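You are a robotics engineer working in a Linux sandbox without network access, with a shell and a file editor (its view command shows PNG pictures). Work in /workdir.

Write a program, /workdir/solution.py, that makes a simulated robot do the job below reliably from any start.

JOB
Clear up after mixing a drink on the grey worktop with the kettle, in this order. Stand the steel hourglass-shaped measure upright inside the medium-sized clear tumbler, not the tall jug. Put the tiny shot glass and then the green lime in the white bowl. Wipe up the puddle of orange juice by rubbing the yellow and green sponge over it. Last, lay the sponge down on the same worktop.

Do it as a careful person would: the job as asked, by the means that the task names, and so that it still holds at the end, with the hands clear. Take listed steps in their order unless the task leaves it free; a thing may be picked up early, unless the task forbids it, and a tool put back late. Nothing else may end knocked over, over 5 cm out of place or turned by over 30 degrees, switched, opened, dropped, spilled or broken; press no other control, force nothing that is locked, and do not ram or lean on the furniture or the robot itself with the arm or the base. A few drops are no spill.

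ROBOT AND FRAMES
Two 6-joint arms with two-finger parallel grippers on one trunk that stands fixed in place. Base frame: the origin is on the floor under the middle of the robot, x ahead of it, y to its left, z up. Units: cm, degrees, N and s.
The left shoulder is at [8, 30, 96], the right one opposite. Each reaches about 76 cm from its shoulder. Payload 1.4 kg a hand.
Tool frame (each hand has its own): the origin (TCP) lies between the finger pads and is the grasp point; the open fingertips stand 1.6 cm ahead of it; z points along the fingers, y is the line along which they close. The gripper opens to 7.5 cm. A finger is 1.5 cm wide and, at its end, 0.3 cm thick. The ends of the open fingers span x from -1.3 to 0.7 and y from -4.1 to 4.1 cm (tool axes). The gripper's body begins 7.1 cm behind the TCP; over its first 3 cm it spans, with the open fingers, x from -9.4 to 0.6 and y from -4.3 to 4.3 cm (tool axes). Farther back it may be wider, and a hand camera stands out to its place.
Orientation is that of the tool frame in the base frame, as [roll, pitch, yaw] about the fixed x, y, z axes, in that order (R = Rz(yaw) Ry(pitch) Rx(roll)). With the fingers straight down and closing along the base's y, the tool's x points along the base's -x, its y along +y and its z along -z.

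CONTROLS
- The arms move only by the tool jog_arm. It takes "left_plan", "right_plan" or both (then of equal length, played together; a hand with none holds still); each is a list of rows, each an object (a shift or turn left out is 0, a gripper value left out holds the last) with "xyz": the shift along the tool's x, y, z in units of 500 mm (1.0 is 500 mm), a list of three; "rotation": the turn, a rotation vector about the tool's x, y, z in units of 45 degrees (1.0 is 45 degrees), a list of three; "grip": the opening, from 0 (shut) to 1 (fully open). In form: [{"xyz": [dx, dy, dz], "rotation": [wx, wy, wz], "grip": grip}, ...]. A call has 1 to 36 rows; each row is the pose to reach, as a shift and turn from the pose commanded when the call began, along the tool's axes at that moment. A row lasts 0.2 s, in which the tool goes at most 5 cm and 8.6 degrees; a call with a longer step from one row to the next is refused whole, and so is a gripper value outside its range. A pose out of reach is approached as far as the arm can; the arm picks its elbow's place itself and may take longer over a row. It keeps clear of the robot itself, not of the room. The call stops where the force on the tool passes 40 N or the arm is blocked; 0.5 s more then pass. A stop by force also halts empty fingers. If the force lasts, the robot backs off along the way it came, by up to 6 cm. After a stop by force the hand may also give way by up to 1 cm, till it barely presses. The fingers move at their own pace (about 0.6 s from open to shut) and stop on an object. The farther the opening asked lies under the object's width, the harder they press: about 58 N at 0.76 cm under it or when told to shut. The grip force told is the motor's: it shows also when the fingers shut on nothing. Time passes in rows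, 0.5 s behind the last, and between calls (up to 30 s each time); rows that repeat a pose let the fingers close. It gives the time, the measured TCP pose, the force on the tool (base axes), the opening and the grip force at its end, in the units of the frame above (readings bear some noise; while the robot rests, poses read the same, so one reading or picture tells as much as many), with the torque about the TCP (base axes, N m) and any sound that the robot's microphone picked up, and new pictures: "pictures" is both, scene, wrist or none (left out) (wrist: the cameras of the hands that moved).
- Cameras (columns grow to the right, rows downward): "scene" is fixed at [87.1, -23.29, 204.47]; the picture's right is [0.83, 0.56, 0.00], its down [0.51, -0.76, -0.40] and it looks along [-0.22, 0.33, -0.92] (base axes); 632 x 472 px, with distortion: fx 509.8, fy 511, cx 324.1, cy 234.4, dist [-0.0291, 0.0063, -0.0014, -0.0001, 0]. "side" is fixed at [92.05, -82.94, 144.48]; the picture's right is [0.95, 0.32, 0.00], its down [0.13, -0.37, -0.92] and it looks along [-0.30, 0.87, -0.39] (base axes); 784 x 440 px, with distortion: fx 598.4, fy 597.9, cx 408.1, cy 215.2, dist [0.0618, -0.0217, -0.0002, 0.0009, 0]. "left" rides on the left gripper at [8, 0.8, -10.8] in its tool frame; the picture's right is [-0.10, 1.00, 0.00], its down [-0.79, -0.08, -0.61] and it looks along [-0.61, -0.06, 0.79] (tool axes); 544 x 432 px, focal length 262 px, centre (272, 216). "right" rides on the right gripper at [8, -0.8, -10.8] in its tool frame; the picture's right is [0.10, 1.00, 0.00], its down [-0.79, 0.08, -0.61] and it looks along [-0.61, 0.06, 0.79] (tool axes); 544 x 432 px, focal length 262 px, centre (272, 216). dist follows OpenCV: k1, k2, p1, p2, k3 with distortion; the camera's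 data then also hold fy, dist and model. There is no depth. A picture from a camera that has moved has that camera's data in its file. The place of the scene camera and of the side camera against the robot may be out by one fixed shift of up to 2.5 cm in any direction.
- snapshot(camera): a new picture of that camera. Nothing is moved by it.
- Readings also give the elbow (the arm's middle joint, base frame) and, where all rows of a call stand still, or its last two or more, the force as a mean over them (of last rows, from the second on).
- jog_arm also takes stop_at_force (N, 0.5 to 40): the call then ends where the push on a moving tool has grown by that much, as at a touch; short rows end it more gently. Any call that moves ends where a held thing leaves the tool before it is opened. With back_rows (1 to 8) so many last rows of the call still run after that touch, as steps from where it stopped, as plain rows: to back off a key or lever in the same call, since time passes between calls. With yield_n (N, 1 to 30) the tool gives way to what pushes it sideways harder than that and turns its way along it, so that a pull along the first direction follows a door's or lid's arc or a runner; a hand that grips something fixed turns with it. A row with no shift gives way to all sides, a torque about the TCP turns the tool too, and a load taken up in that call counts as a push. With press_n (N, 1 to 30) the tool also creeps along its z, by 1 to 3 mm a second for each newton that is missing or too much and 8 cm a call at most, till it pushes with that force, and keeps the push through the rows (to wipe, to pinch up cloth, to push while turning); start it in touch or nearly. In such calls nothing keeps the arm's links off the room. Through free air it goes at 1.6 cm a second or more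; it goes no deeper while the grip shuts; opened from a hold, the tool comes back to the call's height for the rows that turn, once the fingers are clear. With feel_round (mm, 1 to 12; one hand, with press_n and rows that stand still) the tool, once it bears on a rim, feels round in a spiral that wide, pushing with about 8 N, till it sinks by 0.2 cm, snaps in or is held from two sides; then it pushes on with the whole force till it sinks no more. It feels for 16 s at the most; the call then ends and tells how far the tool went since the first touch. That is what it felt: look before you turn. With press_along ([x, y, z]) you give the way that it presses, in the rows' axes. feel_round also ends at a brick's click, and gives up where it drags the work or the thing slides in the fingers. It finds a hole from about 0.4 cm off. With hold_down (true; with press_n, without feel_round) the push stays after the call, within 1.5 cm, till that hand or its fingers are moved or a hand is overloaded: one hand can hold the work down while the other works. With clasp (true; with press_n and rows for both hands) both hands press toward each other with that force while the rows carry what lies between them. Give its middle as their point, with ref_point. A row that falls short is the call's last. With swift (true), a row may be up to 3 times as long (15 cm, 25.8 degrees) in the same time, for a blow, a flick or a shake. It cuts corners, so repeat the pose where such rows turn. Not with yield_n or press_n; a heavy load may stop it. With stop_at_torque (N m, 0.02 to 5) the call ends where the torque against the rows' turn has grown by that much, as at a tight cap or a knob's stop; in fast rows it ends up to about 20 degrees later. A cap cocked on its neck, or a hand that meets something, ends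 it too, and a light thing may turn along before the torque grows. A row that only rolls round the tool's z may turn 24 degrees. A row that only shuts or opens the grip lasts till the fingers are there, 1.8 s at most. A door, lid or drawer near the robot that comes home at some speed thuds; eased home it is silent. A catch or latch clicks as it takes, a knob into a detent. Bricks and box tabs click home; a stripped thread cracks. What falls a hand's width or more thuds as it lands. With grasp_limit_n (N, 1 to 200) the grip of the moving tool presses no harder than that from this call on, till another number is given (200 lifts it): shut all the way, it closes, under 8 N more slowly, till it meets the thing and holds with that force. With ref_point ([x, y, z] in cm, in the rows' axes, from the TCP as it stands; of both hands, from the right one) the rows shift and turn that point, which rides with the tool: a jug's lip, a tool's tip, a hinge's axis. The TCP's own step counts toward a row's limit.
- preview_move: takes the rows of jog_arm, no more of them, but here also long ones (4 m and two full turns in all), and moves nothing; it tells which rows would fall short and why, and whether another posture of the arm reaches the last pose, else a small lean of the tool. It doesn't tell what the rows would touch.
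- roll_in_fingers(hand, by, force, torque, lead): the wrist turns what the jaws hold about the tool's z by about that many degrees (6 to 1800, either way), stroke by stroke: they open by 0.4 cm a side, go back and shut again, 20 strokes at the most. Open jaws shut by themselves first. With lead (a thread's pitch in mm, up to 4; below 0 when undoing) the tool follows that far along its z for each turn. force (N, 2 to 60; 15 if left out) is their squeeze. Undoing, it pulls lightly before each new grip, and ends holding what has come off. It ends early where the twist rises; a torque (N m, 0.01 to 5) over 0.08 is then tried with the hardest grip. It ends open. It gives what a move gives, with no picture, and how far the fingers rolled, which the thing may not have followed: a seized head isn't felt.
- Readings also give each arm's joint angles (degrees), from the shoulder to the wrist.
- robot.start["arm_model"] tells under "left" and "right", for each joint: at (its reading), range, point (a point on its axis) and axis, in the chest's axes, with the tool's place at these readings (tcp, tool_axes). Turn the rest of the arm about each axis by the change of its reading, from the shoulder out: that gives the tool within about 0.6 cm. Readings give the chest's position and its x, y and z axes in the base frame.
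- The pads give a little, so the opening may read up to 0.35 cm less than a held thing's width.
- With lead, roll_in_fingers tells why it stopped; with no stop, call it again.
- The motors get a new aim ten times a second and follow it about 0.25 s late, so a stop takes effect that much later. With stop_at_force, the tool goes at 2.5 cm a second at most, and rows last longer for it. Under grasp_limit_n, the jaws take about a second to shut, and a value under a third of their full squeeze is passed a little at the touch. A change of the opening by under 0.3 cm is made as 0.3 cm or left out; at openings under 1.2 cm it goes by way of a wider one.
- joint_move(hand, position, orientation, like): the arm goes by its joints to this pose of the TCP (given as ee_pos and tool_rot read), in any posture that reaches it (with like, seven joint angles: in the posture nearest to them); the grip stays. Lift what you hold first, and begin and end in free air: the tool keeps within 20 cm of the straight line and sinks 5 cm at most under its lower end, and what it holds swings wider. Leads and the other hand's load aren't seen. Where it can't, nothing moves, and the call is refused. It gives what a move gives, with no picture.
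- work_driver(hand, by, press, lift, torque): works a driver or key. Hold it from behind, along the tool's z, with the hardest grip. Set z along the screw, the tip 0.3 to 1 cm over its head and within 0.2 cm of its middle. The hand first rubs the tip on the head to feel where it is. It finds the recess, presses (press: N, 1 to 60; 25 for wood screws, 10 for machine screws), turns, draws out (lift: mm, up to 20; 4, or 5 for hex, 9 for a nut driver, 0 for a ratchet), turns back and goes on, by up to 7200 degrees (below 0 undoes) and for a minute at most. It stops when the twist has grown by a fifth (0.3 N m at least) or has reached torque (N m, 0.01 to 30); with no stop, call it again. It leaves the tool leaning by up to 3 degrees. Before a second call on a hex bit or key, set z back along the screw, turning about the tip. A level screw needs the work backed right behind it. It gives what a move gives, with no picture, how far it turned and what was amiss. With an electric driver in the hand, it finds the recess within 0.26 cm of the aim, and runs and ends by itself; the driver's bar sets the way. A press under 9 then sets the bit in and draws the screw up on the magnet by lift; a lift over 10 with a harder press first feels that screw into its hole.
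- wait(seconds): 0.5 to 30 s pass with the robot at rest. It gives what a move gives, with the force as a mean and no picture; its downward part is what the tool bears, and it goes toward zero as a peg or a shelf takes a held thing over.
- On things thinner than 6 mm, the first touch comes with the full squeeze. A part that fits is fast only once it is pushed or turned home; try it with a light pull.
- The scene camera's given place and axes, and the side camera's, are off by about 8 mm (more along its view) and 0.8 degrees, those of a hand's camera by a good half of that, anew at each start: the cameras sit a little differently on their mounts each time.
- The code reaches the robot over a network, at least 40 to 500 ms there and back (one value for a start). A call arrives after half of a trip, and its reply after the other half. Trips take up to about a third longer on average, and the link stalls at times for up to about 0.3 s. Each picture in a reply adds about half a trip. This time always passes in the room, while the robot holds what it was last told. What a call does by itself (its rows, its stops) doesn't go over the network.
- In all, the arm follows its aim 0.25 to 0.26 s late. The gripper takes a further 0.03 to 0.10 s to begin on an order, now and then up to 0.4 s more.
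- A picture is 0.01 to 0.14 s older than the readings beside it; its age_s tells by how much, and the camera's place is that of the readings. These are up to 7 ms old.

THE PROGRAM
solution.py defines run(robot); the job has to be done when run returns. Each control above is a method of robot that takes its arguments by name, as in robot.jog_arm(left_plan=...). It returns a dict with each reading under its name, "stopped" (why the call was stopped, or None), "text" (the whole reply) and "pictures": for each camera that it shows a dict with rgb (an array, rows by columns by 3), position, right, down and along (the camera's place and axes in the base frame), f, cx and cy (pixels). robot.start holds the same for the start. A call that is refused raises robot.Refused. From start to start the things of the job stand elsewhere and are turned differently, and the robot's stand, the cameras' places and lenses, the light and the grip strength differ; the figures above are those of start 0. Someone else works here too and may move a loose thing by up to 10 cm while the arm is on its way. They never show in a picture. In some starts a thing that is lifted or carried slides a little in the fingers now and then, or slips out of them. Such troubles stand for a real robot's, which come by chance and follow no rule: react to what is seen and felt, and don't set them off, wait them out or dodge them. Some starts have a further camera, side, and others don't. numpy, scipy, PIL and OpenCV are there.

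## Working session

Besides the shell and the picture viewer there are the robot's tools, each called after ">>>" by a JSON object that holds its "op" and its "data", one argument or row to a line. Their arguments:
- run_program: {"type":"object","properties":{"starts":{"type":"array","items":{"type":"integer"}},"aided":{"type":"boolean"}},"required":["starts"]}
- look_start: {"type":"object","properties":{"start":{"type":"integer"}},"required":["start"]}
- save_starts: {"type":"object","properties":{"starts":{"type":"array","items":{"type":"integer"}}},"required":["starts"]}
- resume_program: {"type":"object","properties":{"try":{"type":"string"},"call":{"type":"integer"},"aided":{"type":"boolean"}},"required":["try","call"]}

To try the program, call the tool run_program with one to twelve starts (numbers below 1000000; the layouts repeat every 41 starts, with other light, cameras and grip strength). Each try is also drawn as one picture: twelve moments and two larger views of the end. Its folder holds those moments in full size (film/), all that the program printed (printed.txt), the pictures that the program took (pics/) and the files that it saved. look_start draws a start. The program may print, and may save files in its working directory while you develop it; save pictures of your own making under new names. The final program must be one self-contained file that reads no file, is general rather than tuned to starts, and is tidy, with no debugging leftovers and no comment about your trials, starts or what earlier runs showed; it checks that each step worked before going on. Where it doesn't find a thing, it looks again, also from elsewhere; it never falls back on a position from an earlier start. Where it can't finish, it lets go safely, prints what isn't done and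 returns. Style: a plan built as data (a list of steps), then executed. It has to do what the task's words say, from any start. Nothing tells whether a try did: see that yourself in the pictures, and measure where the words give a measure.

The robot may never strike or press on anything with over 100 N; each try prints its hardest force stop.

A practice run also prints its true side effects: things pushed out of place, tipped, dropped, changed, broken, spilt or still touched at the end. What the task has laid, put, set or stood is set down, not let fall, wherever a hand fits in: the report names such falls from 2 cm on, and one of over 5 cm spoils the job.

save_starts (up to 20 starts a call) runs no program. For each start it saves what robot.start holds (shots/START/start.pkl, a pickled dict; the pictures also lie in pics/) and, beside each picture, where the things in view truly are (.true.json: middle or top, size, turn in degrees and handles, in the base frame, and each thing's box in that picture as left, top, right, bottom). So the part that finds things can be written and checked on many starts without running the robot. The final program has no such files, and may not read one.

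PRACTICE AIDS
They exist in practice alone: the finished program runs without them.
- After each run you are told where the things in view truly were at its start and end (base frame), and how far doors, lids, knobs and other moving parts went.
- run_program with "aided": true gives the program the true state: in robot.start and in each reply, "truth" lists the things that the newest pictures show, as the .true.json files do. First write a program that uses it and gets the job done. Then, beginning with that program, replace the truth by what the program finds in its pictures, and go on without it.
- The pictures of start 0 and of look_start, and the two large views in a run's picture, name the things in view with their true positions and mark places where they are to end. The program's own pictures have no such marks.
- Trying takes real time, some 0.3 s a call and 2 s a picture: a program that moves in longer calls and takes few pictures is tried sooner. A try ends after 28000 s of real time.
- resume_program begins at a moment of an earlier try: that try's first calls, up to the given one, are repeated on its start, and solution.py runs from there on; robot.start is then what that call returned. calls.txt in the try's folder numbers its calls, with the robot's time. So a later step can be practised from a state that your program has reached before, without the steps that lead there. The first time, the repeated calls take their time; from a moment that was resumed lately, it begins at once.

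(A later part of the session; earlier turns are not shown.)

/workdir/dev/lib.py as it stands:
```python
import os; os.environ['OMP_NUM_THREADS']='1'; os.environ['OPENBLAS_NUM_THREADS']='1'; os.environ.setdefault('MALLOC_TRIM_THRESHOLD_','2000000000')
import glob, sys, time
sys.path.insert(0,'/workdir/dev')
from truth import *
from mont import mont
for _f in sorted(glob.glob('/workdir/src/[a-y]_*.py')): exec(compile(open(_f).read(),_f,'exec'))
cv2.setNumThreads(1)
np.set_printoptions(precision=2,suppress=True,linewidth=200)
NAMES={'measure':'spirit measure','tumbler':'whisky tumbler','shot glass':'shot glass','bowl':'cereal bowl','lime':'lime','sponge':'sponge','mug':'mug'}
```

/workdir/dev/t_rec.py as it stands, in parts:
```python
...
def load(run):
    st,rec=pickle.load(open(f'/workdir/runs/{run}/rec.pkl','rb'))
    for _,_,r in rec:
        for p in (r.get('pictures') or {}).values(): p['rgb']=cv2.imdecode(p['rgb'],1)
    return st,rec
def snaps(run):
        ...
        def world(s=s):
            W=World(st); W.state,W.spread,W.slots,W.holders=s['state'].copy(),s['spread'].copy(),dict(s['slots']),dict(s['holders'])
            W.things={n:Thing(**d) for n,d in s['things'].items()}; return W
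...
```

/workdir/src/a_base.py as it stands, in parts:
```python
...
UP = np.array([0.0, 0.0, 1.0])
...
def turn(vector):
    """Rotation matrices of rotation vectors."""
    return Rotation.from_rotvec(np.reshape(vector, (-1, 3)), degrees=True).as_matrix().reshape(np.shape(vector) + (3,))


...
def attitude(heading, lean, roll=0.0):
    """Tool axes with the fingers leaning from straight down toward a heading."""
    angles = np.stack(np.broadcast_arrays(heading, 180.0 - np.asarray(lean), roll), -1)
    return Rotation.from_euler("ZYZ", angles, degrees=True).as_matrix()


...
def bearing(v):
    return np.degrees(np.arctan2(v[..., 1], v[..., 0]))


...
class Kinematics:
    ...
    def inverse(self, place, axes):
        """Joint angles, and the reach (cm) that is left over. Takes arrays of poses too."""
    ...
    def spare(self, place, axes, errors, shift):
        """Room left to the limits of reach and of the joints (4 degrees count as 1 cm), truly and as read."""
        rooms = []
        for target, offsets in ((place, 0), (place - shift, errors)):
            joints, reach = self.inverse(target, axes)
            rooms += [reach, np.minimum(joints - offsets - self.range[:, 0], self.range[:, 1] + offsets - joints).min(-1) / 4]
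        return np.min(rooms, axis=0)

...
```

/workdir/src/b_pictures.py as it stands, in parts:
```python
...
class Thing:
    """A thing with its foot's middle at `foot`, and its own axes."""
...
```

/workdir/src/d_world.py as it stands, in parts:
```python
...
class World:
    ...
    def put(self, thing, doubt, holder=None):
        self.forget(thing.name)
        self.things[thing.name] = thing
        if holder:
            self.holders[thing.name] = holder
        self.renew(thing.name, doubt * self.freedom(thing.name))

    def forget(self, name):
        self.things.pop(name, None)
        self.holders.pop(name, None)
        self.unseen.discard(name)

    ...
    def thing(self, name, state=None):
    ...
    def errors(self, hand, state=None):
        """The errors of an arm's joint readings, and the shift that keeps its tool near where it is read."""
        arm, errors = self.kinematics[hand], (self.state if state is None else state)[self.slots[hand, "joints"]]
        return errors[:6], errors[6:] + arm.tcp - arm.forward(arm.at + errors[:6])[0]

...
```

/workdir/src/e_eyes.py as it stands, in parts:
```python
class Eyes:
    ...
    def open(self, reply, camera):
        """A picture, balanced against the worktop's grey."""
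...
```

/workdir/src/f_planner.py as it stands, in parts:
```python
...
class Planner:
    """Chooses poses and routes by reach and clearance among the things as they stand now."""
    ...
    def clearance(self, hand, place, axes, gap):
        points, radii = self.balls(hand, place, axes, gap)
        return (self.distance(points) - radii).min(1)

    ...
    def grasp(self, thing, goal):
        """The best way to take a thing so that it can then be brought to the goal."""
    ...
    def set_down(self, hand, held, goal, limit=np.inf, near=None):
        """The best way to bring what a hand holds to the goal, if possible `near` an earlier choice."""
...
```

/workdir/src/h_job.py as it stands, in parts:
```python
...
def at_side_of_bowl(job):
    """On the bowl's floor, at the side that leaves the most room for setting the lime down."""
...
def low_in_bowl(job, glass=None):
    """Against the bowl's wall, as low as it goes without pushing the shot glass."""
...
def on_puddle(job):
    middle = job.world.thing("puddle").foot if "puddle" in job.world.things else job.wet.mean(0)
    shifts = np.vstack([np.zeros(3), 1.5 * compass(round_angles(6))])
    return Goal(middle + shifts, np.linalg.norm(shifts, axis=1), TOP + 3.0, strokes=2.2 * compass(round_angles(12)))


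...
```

```bash
cd /workdir; cat dev/t_rec.py | head -60; ls shots | tr '\n' ' '; ls runs | grep -E "start(0|41|82)$"; grep -v "^ *[0-9]* t" runs/028_start82/log.txt | cut -c1-170 | head -70
```

```text
from lib import *
import pickle
def load(run):
    st,rec=pickle.load(open(f'/workdir/runs/{run}/rec.pkl','rb'))
    for _,_,r in rec:
        for p in (r.get('pictures') or {}).values(): p['rgb']=cv2.imdecode(p['rgb'],1)
    return st,rec
def snaps(run):
    st,rec=pickle.load(open(f'/workdir/runs/{run}/rec.pkl','rb')); R={(r['time'],c):r for _,_,r in rec for c in (r.get('pictures') or {})}
    for s in pickle.load(open(f'/workdir/runs/{run}/snap.pkl','rb')):
        def world(s=s):
            W=World(st); W.state,W.spread,W.slots,W.holders=s['state'].copy(),s['spread'].copy(),dict(s['slots']),dict(s['holders'])
            W.things={n:Thing(**d) for n,d in s['things'].items()}; return W
        def view(W,s=s):
            r=dict(R[s['time'],s['camera']]); r['pictures']={c:dict(p,rgb=cv2.imdecode(p['rgb'],1)) for c,p in r['pictures'].items()}
            v=View(r,s['camera']); cells=W.thing('worktop').world(grid(np.arange(1,50,1.5),np.arange(-70,-5,1.5),[0]))
            v.balance(W.lens(v).project(cells[W.cover(v).sees(cells)])); return v
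        s['world'],s['view']=world,view
        yield s
0 1 10 11 12 13 14 15 16 17 18 19 2 20 22 23 24 25 26 27 28 29 3 30 31 32 33 34 35 36 37 38 39 4 5 6 7 8 9 014_start0
028_start82
  #1 scene wor65  wor>[48.1 51.9 91.0]
  #2 scene FIND ['puddle', 'lime', 'sponge', 'bowl', 'kettle', 'mug', 'tumbler', 'shot glass', 'measure'] -> pud[60.0 -1.1 91.0] lim[50.0 11.5 91.0] spo[51.7 -16.4 91.0] 
== tour left
  #3 left pud72 wor78 lim72 spo62 bow82 mea57 tum52 sho7  J[-2.3 -0.5 1.8 -0.1 0.0 -0.1] wor>[48.8 51.7 91.0] pud>[60.8 -0.9 91.0] lim>[51.1 11.6 91.0] spo>[52.7 -16.0 91
  #4 left pud67 wor73 lim71 spo66 bow80 mea36 tum58 sho25  J[-2.2 -0.6 1.5 -0.0 0.1 -0.1]
== tour right
  #5 right pud72 wor66 lim75 spo66 bow57 mea34 tum57 sho7  J[1.6 -0.0 0.2 -0.1 -0.2 -0.2]
  #6 right pud66 wor72 lim75 spo69 bow76 mea15 tum70 sho17  J[1.7 0.0 0.3 -0.1 -0.0 -0.1]
== survey
  #7 scene pud72 wor69 lim67 spo73 bow44 mea64 tum82 sho71 
  #8 scene FIND ['bowl'] ->  
== tour left
  #9 left pud72 wor77 lim73 spo61 bow83 mea58 tum49 sho17  J[-2.3 -0.6 1.6 0.2 0.1 -0.2]
  #10 left pud68 wor75 lim71 spo66 bow77 mea42 tum58 sho34  J[-2.2 -0.6 1.5 0.2 0.1 -0.2]
== tour right
  #11 right pud72 wor72 lim75 spo68 bow77 mea32 tum52 sho9  J[1.6 0.1 0.3 -0.1 -0.1 -0.1]
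  #12 right pud66 wor70 lim75 spo69 bow77 mea13 tum70 sho18  J[1.6 0.0 0.3 -0.1 -0.1 -0.2] spo>[52.9 -15.5 91.0]
== take measure 
  #13 scene pud72 lim66 spo73 bow48 wor64 mea87 tum82 
  #14 left bow88 wor25 mea45 tum56  J[-2.7 -0.6 1.4 -0.1 0.2 -0.2]
  #15 left bow82 wor22 mea56 tum67  J[-2.9 -0.6 1.4 -0.1 0.2 -0.2]
 35 grip 35 {'grip': 0.0} gaps 4.15 7.49 32.7 0.2 
  #16 left mea59 bow87 wor37 tum71  J[-2.9 -0.6 1.5 -0.1 0.2 -0.3] held [6.9 -0.0 3.3][-51.7 0.3 -24.8]
== set_down  
  #17 scene pud72 spo73 bow48 wor66 tum79 
  #18 left mea62 bow86 wor73 tum77  J[-2.8 -0.6 1.4 -0.1 0.1 -0.2] held [6.9 -0.0 3.4][-51.4 0.3 -25.3]
  #19 left mea59 bow88 wor76 tum86  J[-2.7 -0.5 1.4 -0.2 0.1 -0.2] held [6.8 -0.0 3.5][-51.0 0.3 -26.1]
 49 grip  {'grip': 0.6666666666666666} gaps 5.04 7.49 0.1 0.0 
== survey
  #20 scene pud72 wor68 lim67 spo73 bow46 mea58 tum69  mea>[70.8 10.6 92.5]
  #21 scene FIND ['bowl', 'shot glass'] -> sho[80.4 15.8 91.0] 
== tour left
  #22 left pud71 lim73 spo61 bow83 mea11 tum56 sho15  J[-2.8 -0.6 1.4 -0.2 0.1 -0.2]
  #23 left pud68 wor73 lim72 spo67 bow79 mea13 tum61 sho26  J[-2.7 -0.6 1.4 -0.2 0.1 -0.2]
== tour right
  #24 right pud71 wor61 lim75 spo68 bow80 mea-1 tum50 sho13  J[1.5 0.1 0.4 -0.1 -0.2 -0.1]
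  #25 right pud65 wor70 lim74 spo68 bow71 mea16 tum71  J[1.5 0.1 0.4 -0.1 -0.2 -0.1]
  #26 scene TOPPLED shot glass [80.4 15.8 94.0] yaw 0 
== stopover shot glass  
!! TROUBLE the shot glass cannot be reached
== recover 
 63 grip  {} gaps 7.44 7.49 0.1 0.0 
== survey
  #27 scene pud72 wor68 lim67 spo73 bow45 mea59 tum69 sho71 
  #28 scene FIND ['bowl'] ->  
== tour left
  #29 left pud71 lim73 spo61 bow82 mea7 tum54 sho15  J[-2.7 -0.6 1.4 -0.2 0.1 -0.2]
  #30 left pud67 wor74 lim72 spo67 bow78 mea17 tum66 sho30  J[-2.7 -0.6 1.4 -0.2 0.1 -0.1]
== tour right
  #31 right pud71 wor60 lim75 spo68 bow77 mea-2 tum51 sho20  J[1.5 0.1 0.4 -0.1 -0.2 -0.1]
  #32 right pud66 wor70 lim75 spo69 bow77 mea12 tum75  J[1.5 0.1 0.4 -0.1 -0.2 -0.1]
  #33 scene TOPPLED shot glass [80.5 15.7 94.0] yaw 0 
== stopover shot glass  
!! TROUBLE the shot glass cannot be reached
== recover 
 75 grip  {} gaps 7.44 7.49 0.1 0.0 
== survey
  #34 scene pud72 wor68 lim67 spo73 bow43 mea59 tum71 sho70 
  #35 scene FIND ['bowl'] ->  
== tour left
  #36 left pud72 lim73 spo61 bow82 mea6 tum57 sho16  J[-2.7 -0.6 1.4 -0.2 0.1 -0.1]
  #37 left pud68 wor74 lim72 spo66 bow79 mea15 tum65 sho31  J[-2.6 -0.7 1.4 -0.1 0.1 -0.1]
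== tour right
  #38 right pud71 wor64 lim74 spo67 bow76 mea5 tum54 sho18  J[1.4 0.1 0.4 -0.1 -0.2 -0.1]
  #39 right pud66 wor72 lim75 spo68 bow73 mea18 tum75  J[1.4 0.1 0.3 -0.1 -0.2 -0.1]
  #40 scene TOPPLED shot glass [80.5 15.7 94.0] yaw 0 
== stopover shot glass  
!! TROUBLE the shot glass cannot be reached
== recover 
 87 grip  {} gaps 7.44 7.49 0.0 0.1 
```

View /workdir/start0/pics/000_side.png

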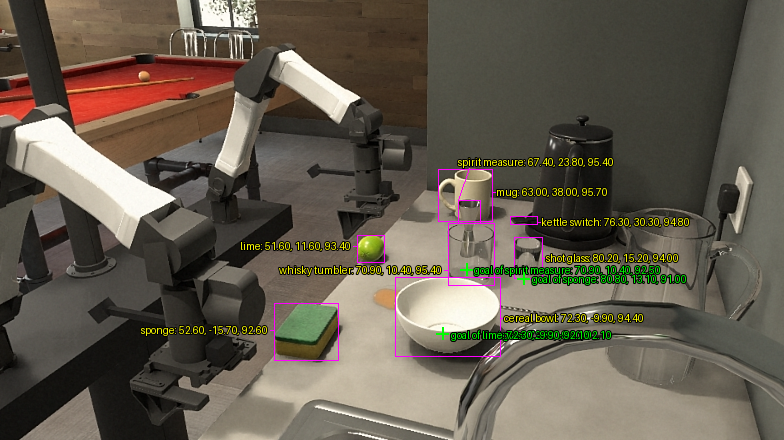

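```bash
cd /workdir; cat dev/lib.py | head -30; sed -n 1,140p src/b_pictures.py | grep -n "hand_balls" ; grep -n "def hand_balls" -A28 src/*.py; grep -n "def hand_hulls" -A14 src/*.py; grep -n "^class Thing" -A85 src/b_pictures.py
```

```text
import os; os.environ['OMP_NUM_THREADS']='1'; os.environ['OPENBLAS_NUM_THREADS']='1'; os.environ.setdefault('MALLOC_TRIM_THRESHOLD_','2000000000')
import glob, sys, time
sys.path.insert(0,'/workdir/dev')
from truth import *
from mont import mont
for _f in sorted(glob.glob('/workdir/src/[a-y]_*.py')): exec(compile(open(_f).read(),_f,'exec'))
cv2.setNumThreads(1)
np.set_printoptions(precision=2,suppress=True,linewidth=200)
NAMES={'measure':'spirit measure','tumbler':'whisky tumbler','shot glass':'shot glass','bowl':'cereal bowl','lime':'lime','sponge':'sponge','mug':'mug'}
src/b_pictures.py:271:def hand_balls(gap):
src/b_pictures.py-272-    """Balls that fill the hand with its camera, as rows of x, y, z (tool frame) and radius."""
src/b_pictures.py-273-    finger = [(1.35, 0.18, (0.4, -0.4)), (0.0, 0.27, (0.35, -0.6, -1.5)), (-1.3, 0.38, (0.3, -1.2, -2.6)),
src/b_pictures.py-274-              (-3.0, 0.65, (0.2, -2.0, -4.3)), (-4.8, 0.95, (0.0, -3.0, -6.2)), (-6.5, 1.3, (-0.3, -4.0, -7.6))]
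src/b_pictures.py-275-    balls = [(x, side * (gap / 2 + r), z, r) for z, r, xs in finger for x in xs for side in (-1, 1)]
src/b_pictures.py-276-    edge = np.vstack([np.linspace(FINGER_EDGE[1], FINGER_EDGE[0], 6, endpoint=False), [[1, 2, -5.3], [1, 2.3, -6]]])
src/b_pictures.py-277-    balls += [(x - 0.3, side * (gap / 2 + y - 0.3), z, 0.35) for x, y, z in edge for side in (-1, 1)]
src/b_pictures.py-278-    balls += [(x, y, -8.7, 3.0) for x in (-1.8, -7.0) for y in (-2.5, 2.5)]
src/b_pictures.py-279-    balls += [(-4.4, 0, -13, 4.0), (-9, 0, -17, 4.0), (1.5, 0, -12, 1.4), (5, 0, -12, 1.4), (9, 0, -12, 2.3)]
src/b_pictures.py-280-    return np.array(balls)
src/b_pictures.py-281-
src/b_pictures.py-282-
src/b_pictures.py-283-def hand_hulls(gap):
src/b_pictures.py-284-    """Convex point sets that make up the hand, in the tool frame."""
src/b_pictures.py-285-    hulls = [grid([-9.4, 0.9], [-5, 5], [-10, -6])]
src/b_pictures.py-286-    for side in (-1, 1):
src/b_pictures.py-287-        for part in (FINGER_EDGE[1:], np.vstack([FINGER_EDGE[[0, 1, 6]], [[1, 2.6, -7], [-8.7, 0, -6]]])):
src/b_pictures.py-288-            hulls.append((part + [0, gap / 2, 0]) * [1, side, 1])
src/b_pictures.py-289-    return hulls
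src/b_pictures.py-290-
src/b_pictures.py-291-
src/b_pictures.py:283:def hand_hulls(gap):
src/b_pictures.py-284-    """Convex point sets that make up the hand, in the tool frame."""
src/b_pictures.py-285-    hulls = [grid([-9.4, 0.9], [-5, 5], [-10, -6])]
src/b_pictures.py-286-    for side in (-1, 1):
src/b_pictures.py-287-        for part in (FINGER_EDGE[1:], np.vstack([FINGER_EDGE[[0, 1, 6]], [[1, 2.6, -7], [-8.7, 0, -6]]])):
src/b_pictures.py-288-            hulls.append((part + [0, gap / 2, 0]) * [1, side, 1])
src/b_pictures.py-289-    return hulls
src/b_pictures.py-290-
src/b_pictures.py-291-
109:class Thing:
110-    """A thing with its foot's middle at `foot`, and its own axes."""
111-    name: str
112-    foot: np.ndarray
113-    axes: np.ndarray
114-    border: np.ndarray = None                # a puddle's shape
115-
116-    def world(self, points):
117-        return self.foot + np.asarray(points, float) @ self.axes.T
118-
119-    def own(self, points):
120-        return (points - self.foot) @ self.axes
121-
122-    @property
123-    def lying(self):
124-        return self.axes[2, 2] < 0.5
125-
126-    @property
127-    def height(self):
128-        if self.name in PROFILES:
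129-            return PROFILES[self.name][-1][0]
130-        return {"lime": 2 * LIME[2], "sponge": 2 * SPONGE[2]}.get(self.name, 0.0)
131-
132-    @property
133-    def middle(self):
134-        return self.world(UP * self.height / 2)
135-
136-    @property
137-    def pivot(self):
138-        """The point about which it may be turned as it is set down."""
139-        return UP * LIME[2] * (self.name == "lime")
140-
141-    def hulls(self):
142-        """Convex point sets that make up the thing's body."""
143-        spokes = compass(round_angles(16))
144-        if self.name == "lime":
145-            return [self.world(np.vstack([(spokes * np.cos(a) + UP * np.sin(a)) * LIME + UP * LIME[2]
146-                                          for a in np.radians([-75, -35, 0, 35, 75])]))]
147-        rings = [self.world(spokes * r + UP * z) for z, r in PROFILES.get(self.name, [])]
148-        corners = grid(np.linspace(-1, 1, 4), [-1, 0, 1], [-1, 1])
149-        return ([np.vstack(pair) for pair in zip(rings, rings[1:])] +
150-                [self.world((middle + corners * half) @ turn(UP * yaw).T)
151-                 for yaw, middle, half in BOXES.get(self.name, [])])
152-
153-    def distance(self, points):
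154-        """How far points are from the thing (negative inside it)."""
155-        own = self.own(points)
156-        if self.name == "worktop":
157-            x, y, z = np.moveaxis(own, -1, 0)
158-            return np.minimum(np.maximum(-x, z), np.minimum(np.maximum(-x - 2, -y), WORKTOP[0] - x))
159-        if self.name == "lime":
160-            return (np.linalg.norm((own - UP * LIME[2]) / LIME, axis=-1) - 1) * LIME[2]
161-        result = np.full(own.shape[:-1], np.inf)
162-        if self.name in PROFILES:
163-            table = section(self.name)
164-            rows = np.clip((own[..., 2] + 10) * 20 + 0.5, 0, len(table) - 1).astype(int)
165-            result = table[rows, np.minimum(np.hypot(own[..., 0], own[..., 1]) * 20 + 0.5, 399).astype(int)]
166-        for yaw, middle, half in BOXES.get(self.name, []):
167-            excess = abs(own @ turn(UP * yaw) - middle) - half
168-            result = np.minimum(result, np.linalg.norm(np.maximum(excess, 0), axis=-1) + np.minimum(excess.max(-1), 0))
169-        return result
170-
171-    def outline(self, eye):
172-        """Edges seen from `eye`, as (kind, points, tangents, outward directions)."""
173-        eye = self.own(eye)
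174-        if self.name == "worktop":
175-            along = np.linspace(0, 1, 24)[:, None]
176-            depth, width = WORKTOP
177-            edges = [("bright", [depth, -22, 0] - along * [0, width - 22, 0], [0, 1, 0], [1, 0, 0])]
178-            if eye[2] > 60:
179-                edges += [("bright", [2, 0, 0] + along * [0.6 * depth, 0, 0], [1, 0, 0], [0, 1, 0]),
180-                          ("bright", along * [0, 5 - width, 0] - [0, 5, 0], [0, 1, 0], [-1, 0, 0])]
181-        elif self.name == "puddle":
182-            tangents = unit(np.roll(self.border, -1, 0) - np.roll(self.border, 1, 0))
183-            edges = [("orange", self.border, tangents, np.cross(tangents, UP))]
184-        elif self.name == "sponge":
185-            edges = [("green", *sponge_border(eye))]
186-        elif self.name == "lime":
187-            edges = [("lime", *lime_border(eye))]
188-        else:
189-            edges = round_edges(self.name, eye)
190-        return [(kind, self.world(points), np.broadcast_to(tangents, points.shape) @ self.axes.T,
191-                 np.broadcast_to(out, points.shape) @ self.axes.T)
192-                for kind, points, tangents, out in edges if len(points)]
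193-
194-
```

```bash
cd /workdir/dev; cat > t_far.py <<'E'
from t_rec import *
S=list(snaps('028_start82'))
s=S[25]; W=s['world']()
for n in W.things: print(n, W.thing(n).foot.round(1), bearing(W.thing(n).axes[:,0]).round())
arm=W.kinematics['left']
print('foot',arm.foot,'off',arm.offset,'upper',arm.upper,'fore',arm.fore,'palm',arm.palm,'wrist',arm.wrist,'bend',arm.bend); print(arm.range, W.errors('left'))
P=Planner(W,'shot glass'); th=W.thing('shot glass')
for lean in (40,50,55,60,65,70,75,80,85,90):
  for roll in (0,180):
    out=[]
    for h,ahead in ((4.5,0),(5.7,0.7),(5.9,1.5)):
        hd=np.arange(-60,40,3.0)
        axes=attitude(hd,lean,roll); place=th.world(UP*h)-ahead*axes[:,:,2]
        j,reach=arm.inverse(place,axes); sp=P.spare('left',place,axes); cl=P.clearance('left',place,axes,6.8)
        k=reach.argmax()
        out.append(f"hd{hd[k]:4.0f} reach{reach[k]:5.1f} spare{sp[k]:5.1f} clr{cl[k]:5.1f}")
    print(lean,roll,' | '.join(out))
E
python3 t_far.py
```

```text
worktop [49.1 51.8 91. ] 1.0
puddle [61.  -0.7 91. ] 0.0
lime [51.5 11.7 91. ] 87.0
sponge [ 52.9 -15.7  91. ] 96.0
bowl [72.3 -9.7 91. ] 0.0
kettle [85.3 36.9 91. ] -90.0
mug [63.5 39.2 91. ] -155.0
tumbler [70.9 10.6 91. ] 0.0
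measure [70.9 10.6 92.5] -9.0
shot glass [80.5 15.6 91. ] 0.0
foot [ 6.   29.98 96.01] off 2.000024999843752 upper 26.39912498549905 fore 25.22249987610269 palm 7.407360459910016 wrist [ -4.39  -0.01 -16.63] bend 13.767154456268216
[[-148.  173.]
 [ -88.  118.]
 [   2.  175.]
 [ -88.   88.]
 [   2.  178.]
 [-118.  118.]] (array([-0.38,  0.36,  0.17, -2.68, -0.61,  1.41]), array([-1.16,  0.21,  0.31]))
40 0 hd -12 reach-13.5 spare-14.5 clr -0.0 | hd -12 reach-13.7 spare-14.7 clr  0.8 | hd -12 reach-13.5 spare-14.5 clr  1.0
40 180 hd -12 reach -5.4 spare-15.2 clr -1.7 | hd -12 reach -5.5 spare-15.2 clr -1.5 | hd -12 reach -5.2 spare-15.2 clr -1.2
50 0 hd -12 reach -9.4 spare-10.5 clr -1.0 | hd -12 reach -9.4 spare-10.5 clr -0.1 | hd -12 reach -9.1 spare-10.1 clr  0.0
50 180 hd -12 reach -2.2 spare-15.3 clr -2.5 | hd -12 reach -2.1 spare-15.3 clr -1.4 | hd -12 reach -1.7 spare-15.3 clr -1.2
55 0 hd -12 reach -7.5 spare -8.6 clr -1.4 | hd -12 reach -7.4 spare -8.5 clr -0.3 | hd -12 reach -7.0 spare -8.1 clr -0.4
55 180 hd -12 reach -0.9 spare-15.3 clr -2.4 | hd -12 reach -0.7 spare-15.3 clr -2.1 | hd -12 reach -0.2 spare-15.3 clr -1.4
60 0 hd -12 reach -5.7 spare -6.7 clr -1.4 | hd -12 reach -5.5 spare -6.6 clr -0.5 | hd -12 reach -5.1 spare -6.1 clr -0.7
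60 180 hd -12 reach  0.2 spare-15.3 clr -2.4 | hd -12 reach  0.5 spare-15.3 clr -2.4 | hd -12 reach  1.1 spare-15.3 clr -2.0
65 0 hd -12 reach -4.0 spare -5.1 clr -1.8 | hd -12 reach -3.8 spare -4.8 clr -0.6 | hd -12 reach -3.2 spare -4.3 clr -1.0
65 180 hd -12 reach  1.1 spare-15.3 clr -2.4 | hd -12 reach  1.5 spare-15.3 clr -2.4 | hd -12 reach  2.2 spare-15.3 clr -2.2
70 0 hd -12 reach -2.5 spare -3.5 clr -2.3 | hd -12 reach -2.1 spare -3.2 clr -1.1 | hd -12 reach -1.5 spare -2.6 clr -0.8
70 180 hd -12 reach  1.7 spare-15.4 clr -2.4 | hd -12 reach  2.3 spare-15.4 clr -2.3 | hd -12 reach  3.0 spare-15.4 clr -2.1
75 0 hd -12 reach -1.1 spare -2.2 clr -3.4 | hd -12 reach -0.7 spare -1.8 clr -2.0 | hd -12 reach -0.0 spare -1.1 clr -1.6
75 180 hd -12 reach  2.1 spare-15.4 clr -3.8 | hd -12 reach  2.7 spare-15.4 clr -2.4 | hd -12 reach  3.5 spare-15.4 clr -2.0
80 0 hd -12 reach  0.1 spare -1.1 clr -4.6 | hd -12 reach  0.5 spare -0.6 clr -3.3 | hd -12 reach  1.2 spare  0.1 clr -2.9
80 180 hd -12 reach  2.2 spare-15.4 clr -5.4 | hd -12 reach  2.9 spare-15.4 clr -4.1 | hd -12 reach  3.7 spare-15.4 clr -3.8
85 0 hd -12 reach  1.0 spare -0.2 clr -5.7 | hd -12 reach  1.5 spare  0.4 clr -4.5 | hd -12 reach  2.3 spare  1.1 clr -4.2
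85 180 hd -12 reach  2.0 spare-15.5 clr -7.0 | hd -12 reach  2.8 spare-15.5 clr -5.7 | hd -12 reach  3.6 spare-15.5 clr -5.5
90 0 hd -12 reach  1.7 spare  0.5 clr -6.8 | hd -12 reach  2.2 spare  1.1 clr -5.6 | hd -12 reach  3.0 spare  1.9 clr -5.4
90 180 hd -12 reach  1.6 spare-15.9 clr -8.5 | hd -12 reach  2.4 spare-15.9 clr -7.3 | hd -12 reach  3.2 spare-15.9 clr -7.1
```

```bash
cd /workdir/dev; cat > t_far2.py <<'E'
from t_rec import *
S=list(snaps('028_start82'))
s=S[25]; W=s['world']()
class J: pass
job=J(); job.world=W; job.lime_costs=None; job.spill=W.thing('puddle').foot; job.wet=None; job.sponge_home=W.thing('sponge').foot
def show(tag,m,g):
    if not m.hand: print(tag,'none'); return
    lean=np.degrees(np.arccos(-m.axes[2,2])); P=Planner(W,m.held.name); d=P.set_down(m.hand,m.held,g)
    print(tag,m.hand,f'cost {m.cost:.1f} lean {lean:.0f}',m.place,'->',d.place,f'{d.cost:.1f} lean',np.degrees(np.arccos(-d.axes[2,2])).round(),'slant',d.slant,'foot',d.place+d.axes@m.held.foot)
for foot in ([58,-8,91],[62,0,91],[56,-2,91]):
    W.put(Thing('shot glass',np.array(foot,float),np.eye(3)),0.1)
    t=time.time(); g=at_side_of_bowl(job); print(job.lime_costs)
    show('shot',Planner(W,'shot glass').grasp(W.thing('shot glass'),g),g); print(time.time()-t)
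b=W.thing('bowl')
W.put(Thing('shot glass',b.foot+[1.7,0,0.9],np.eye(3)),0.1)
g=low_in_bowl(job)
show('lime',Planner(W,'lime').grasp(W.thing('lime'),g),g)
W.put(Thing('lime',np.array([56,-3,91.]),np.eye(3)@turn(UP*15)),0.1)
show('lime',Planner(W,'lime').grasp(W.thing('lime'),g),g)
W.forget('lime')
g=on_puddle(job); show('sponge',Planner(W,'sponge').grasp(W.thing('sponge'),g),g)
E
python3 t_far2.py; cd ..; python3 - <<'E'
import json,glob,numpy as np
rows=[]
for d in sorted(glob.glob('shots/*'),key=lambda s:int(s.split('/')[1])):
    f=glob.glob(d+'/pics/*scene*.true.json')+glob.glob(d+'/*scene*.true.json')
    if not f: continue
    t=json.load(open(f[0]))
    if d.endswith('/0'): print(str(t)[:600])
    break
E
```

```text
[0.   0.41 0.64 3.13 4.85 4.21 4.87 0.84]
shot right cost 6.7 lean 65 [57.92 -8.04 96.34] -> [72.25 -8.01 97.24] 4.5 lean 65.0 slant 10 foot [72.33 -7.97 91.9 ]
42.35906934738159
[0.   0.41 0.64 3.13 4.85 4.21 4.87 0.84]
shot right cost 7.5 lean 60 [61.92 -0.04 96.35] -> [71.92 -8.17 97.23] 5.3 lean 64.0 slant 10 foot [72.33 -7.97 91.9 ]
0.6575086116790771
[0.   0.41 0.64 3.13 4.85 4.21 4.87 0.84]
shot right cost 6.7 lean 65 [55.92 -2.04 96.34] -> [72.25 -8.01 97.24] 4.5 lean 65.0 slant 10 foot [72.33 -7.97 91.9 ]
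1.0779705047607422
lime right cost 13.0 lean 50 [51.35 11.18 94.15] -> [ 68.26 -11.43  97.01] 10.3 lean 65.0 slant 0 foot [ 69.54 -11.78  94.11]
lime right cost 11.3 lean 40 [55.57 -3.12 94.24] -> [ 68.51 -10.72  97.02] 10.0 lean 55.0 slant 10 foot [ 69.72 -10.33  94.01]
sponge right cost 4.7 lean 50 [ 52.93 -15.67  93.4 ] -> [60.99 -0.69 93.4 ] 1.0 lean 50.0 slant 0 foot [60.99 -0.69 91.  ]
{'time_s': 0.0, 'things': [{'name': 'spirit measure', 'centre': [67.4, 23.8, 95.4], 'size': [4.4, 4.2, 8.8], 'yaw': 40.0, 'tilt': 0, 'foot_top_z': [91.0, 99.8], 'box': [359, 202, 380, 234]}, {'name': 'tumbler', 'top': [70.9, 10.4, 92.5], 'size': [5.0, 5.0], 'yaw': 79.0}, {'name': 'shot glass', 'centre': [80.2, 15.2, 94.0], 'size': [4.8, 4.6, 6.0], 'yaw': -80.0, 'tilt': 0, 'foot_top_z': [91.0, 97.0], 'box': [386, 265, 408, 290]}, {'name': 'cereal bowl', 'centre': [72.3, -9.9, 94.4], 'size': [15.0, 14.8, 6.8], 'yaw': -77.0, 'tilt': 0, 'foot_top_z': [91.0, 97.8], 'box': [265, 314, 339, 387]}, {'n
```

```bash
cd /workdir; cat dev/z_drop.py; cat build.sh; cat dev/z_debug.py; cat dev/audit.py
```

```text
# ---- dev: let things fall once, to practise the recovery
_DROP = set(DROPS)
_take0 = Job.take
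def _take_drop(self, name, move):
    arm = _take0(self, name, move)
    if name in _DROP:
        _DROP.discard(name); p, a = arm.pose; g = np.random.default_rng(int(abs(p[0] * 1000)))
        tilt = -28 if (g.random() < 0.6 or a[2, 2] > -0.75) else 28
        a2 = leaned(a, tilt) @ turn(np.array([0, 0, g.normal() * 20])); back = unit((arm.kinematics.foot - p) * [1, 1, 0]) * (4 if tilt < 0 else 0)
        if Planner(self.world).clearance(arm.hand, (p + back)[None], a2[None], GAP)[0] < 1.0: a2 = a; back = 0 * back; tilt = 0
        try: arm.move([(p + back, a2)], 1.5)
        except Trouble: pass
        _log('== DROP', name, tilt); arm.grip(GAP)
        raise Trouble('dropped for practice')
    return arm
Job.take = _take_drop
#!/bin/bash
cd /workdir; cat src/[a-y]_*.py > solution.py; [ "$1" = final ] || cat dev/z_debug.py >> solution.py; python3 -m py_compile solution.py && rm -rf __pycache__; wc -l solution.py


# ---- development harness
import os, pickle, time, traceback
_LOG = []; _LAST = {}; _N = [0]; _REC = []
def _log(*a): _LOG.append(' '.join(str(x) for x in a))
def _draw(W, v):
    im = np.ascontiguousarray(v.reply['pictures'][v.camera]['rgb'][..., ::-1]).copy()
    for n in list(W.things) + ['fingers']:
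        if n in ('kettle', 'mug'): continue
        inh = n == 'fingers' or n in W.holders
        if inh and (v.camera == 'scene' or W.holders.get(n, v.camera) != v.camera): continue
        lens = W.lens(v, in_hand=inh)
        E = finger_outline(v.reply[v.camera + '_finger_gap']) if n == 'fingers' else W.thing(n).outline(lens.place)
        P = np.vstack([e[1] for e in E])
        for p in lens.project(P[lens.depth(P) > 2])[::(2 if v.camera == 'scene' else 1)]:
            cv2.circle(im, tuple(int(x) for x in np.round(p * 8)), 5, (0, 0, 255), -1, cv2.LINE_AA, 3)
    return im
def _f(x): return '[' + ' '.join(f'{v:.1f}' for v in np.ravel(x)) + ']'
_follow, _find, _arm_follow, _run = Eyes.follow, Eyes.find, Arm.follow, run
def _shot(self, view, what):
    _N[0] += 1; os.makedirs('ov', exist_ok=True)
    cv2.imwrite(f'ov/{_N[0]:03d}_{view.camera}.jpg', _draw(self.world, view))
    W = self.world
    extra = '' if view.camera == 'scene' else ' J' + _f(W.state[W.slots[view.camera, 'joints']][3:]) + (' P' + _f(W.state[W.slots[view.camera, 'play']]) if abs(W.state[W.slots[view.camera, 'play']]).max() > .45 else '')
    if W.load(view.camera): extra += ' held ' + _f(W.load(view.camera).foot) + _f(W.load(view.camera).axes[:, 2] * 57.3)
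    for n in W.things:
        if n in W.holders or n in ('kettle', 'mug'): _LAST.pop(n, None); continue
        f = W.thing(n).foot
        if n not in _LAST or np.linalg.norm(f - _LAST[n]) > 0.5:
            if n in _LAST or 'FIND' not in what: extra += f' {n[:3]}>' + _f(f)
            _LAST[n] = f
    _log(f'  #{_N[0]} {view.camera}', what, extra)
def _follow2(self, view, *a, **k):
    s = _follow(self, view, *a, **k); _shot(self, view, ' '.join(f'{n[:3]}{v * 100:.0f}' for n, v in s.items())); return s
def _find2(self, view, names, *a, **k):
    s = _find(self, view, names, *a, **k)
    if names: _shot(self, view, f'FIND {list(names)} -> ' + ' '.join(n[:3] + _f(self.world.thing(n).foot) for n in s))
    return s
def _arm_follow2(self, poses, *a, **k):
    s = _arm_follow(self, poses, *a, **k); p, R = self.pose; r = self.job.reply
    _log(f"{len(_REC):3d} t{r['time']:.0f} {self.hand[0]} to", _f(poses[-1][0]), f'L{np.degrees(np.arccos(-R[2, 2])):.0f} err', _f((p - poses[-1][0]) * 10), 'mm', _f(turn_of(R @ poses[-1][1].T)), 'F', _f(r[self.hand + '_force']), 'gap', self.gap, s or '')
    return s
Eyes.follow, Eyes.find, Arm.follow = _follow2, _find2, _arm_follow2
def _wrap(name):
    f = getattr(Job, name)
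    def g(self, *a, **k):
        _log('==', name, *[x if isinstance(x, str) else '' for x in a]); return f(self, *a, **k)
    setattr(Job, name, g)
for _n in ('take', 'set_down', 'wipe', 'survey', 'stopover', 'raise_up', 'recover', 'make_way', 'tour', 'give_up'):
    if hasattr(Job, _n): _wrap(_n)
_tinit = Trouble.__init__
def _tinit2(self, *a): _log('!! TROUBLE', *a); _tinit(self, *a)
Trouble.__init__ = _tinit2
_ftop = Eyes.find_toppled
def _ftop2(self, name, views, earlier):
    _ftop(self, name, views, earlier); T = name in self.world.things and self.world.thing(name)
    _shot(self, views[0], f'TOPPLED {name} ' + (_f(T.middle) + f' yaw {bearing(T.axes[:, 2]):.0f}' if T else 'none'))
Eyes.find_toppled = _ftop2
_juice = Eyes.juice
def _juice2(self, view, cells, *a, **k):
    seen, wet = _juice(self, view, cells, *a, **k); _shot(self, view, f'JUICE seen {seen.mean():.2f} wet {wet.sum()}'); return seen, wet
Eyes.juice = _juice2
class _Spy:
    def __init__(s, robot): s.robot, s.start, s.Refused = robot, robot.start, robot.Refused
    def __getattr__(s, n):
        def call(**k):
            r = getattr(s.robot, n)(**k); _REC.append((n, k, r))
            plan = k.get('left_plan') or k.get('right_plan') or [{}]
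            if 'xyz' not in plan[0]: _log(f'{len(_REC):3d} grip', k.get('grasp_limit_n', ''), plan[0], 'gaps', r['left_finger_gap'], r['right_finger_gap'], r['left_grasp_force'], r['right_grasp_force'], r['stopped'] or '')
            for line in r.get('text', '').split('\n'):
                if 'sound' in line.lower() or 'heard' in line.lower(): _log('   SOUND', line[:150])
            return r
        return call
def run(robot):
    cv2.setNumThreads(1)
    try: _run(_Spy(robot))
    except Exception: _log(traceback.format_exc()); print('CRASH', traceback.format_exc()[-300:])
    finally:
        _log('cpu', time.process_time())
        open('log.txt', 'w').write('\n'.join(_LOG) + '\n')
        for _, _, r in _REC:
            for p in (r.get('pictures') or {}).values(): p['rgb'] = cv2.imencode('.png', p['rgb'])[1]
        pickle.dump((robot.start, _REC), open('rec.pkl', 'wb'))
_SNAP = []
_follow3 = Eyes.follow
def _follow4(self, view, watched=(), *a, **k):
    W = self.world
    _SNAP.append(dict(n=_N[0] + 1, time=view.reply['time'], camera=view.camera, watched=tuple(watched), state=W.state.copy(), spread=W.spread.copy(), slots=dict(W.slots),
                      things={n: dict(t.__dict__) for n, t in W.things.items()}, holders=dict(W.holders)))
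    s = _follow3(self, view, watched, *a, **k); _SNAP[-1]['scores'] = s
    return s
Eyes.follow = _follow4
_run5 = run
def run(robot):
    try: _run5(robot)
    finally: pickle.dump(_SNAP, open('snap.pkl', 'wb'))
import sys,glob,re,numpy as np
for f in sorted(p for a in sys.argv[1:] for p in glob.glob(f'/workdir/runs/{a}*/log.txt')):
    out=[]; sect=''; scenes=0
    for l in open(f):
        if l.startswith('== take'): name=l.split()[2][:3]
        if l.startswith('=='): sect=l.split()[1]; scenes=0
        if 'TROUBLE' in l or 'SOUND' in l: out.append(l.strip()[:60])
        if re.match(r'\s+#\d+ scene',l) and sect in('take','set_down'):
            scenes+=1
            if scenes==2+(name=='spo' and sect=='take'): out.append(f'back:{name}/{sect}')
        if re.search(r'FIND \[.*-> \w',l) and 'kettle' not in l: out.append(l.strip()[:70])
        m=re.match(r'\s*(\d+) t\d+ . to \[(.*?)\] L(\d+) err \[(.*?)\] mm \[(.*?)\] F \[(.*?)\]',l)
        if m and sect!='wipe':
            e,a,F=(np.linalg.norm(np.array(m[k].split(),float)) for k in (4,5,6))
            if e>15 or F>20: out.append(f'{m[1]}:{sect}/{name if sect!="" else ""} e{e:.0f} a{a:.1f} F{F:.0f}')
        if l.startswith('cpu'): out.append(l.strip()[:7])
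    print(f.split('/')[-2],' | '.join(out))
```

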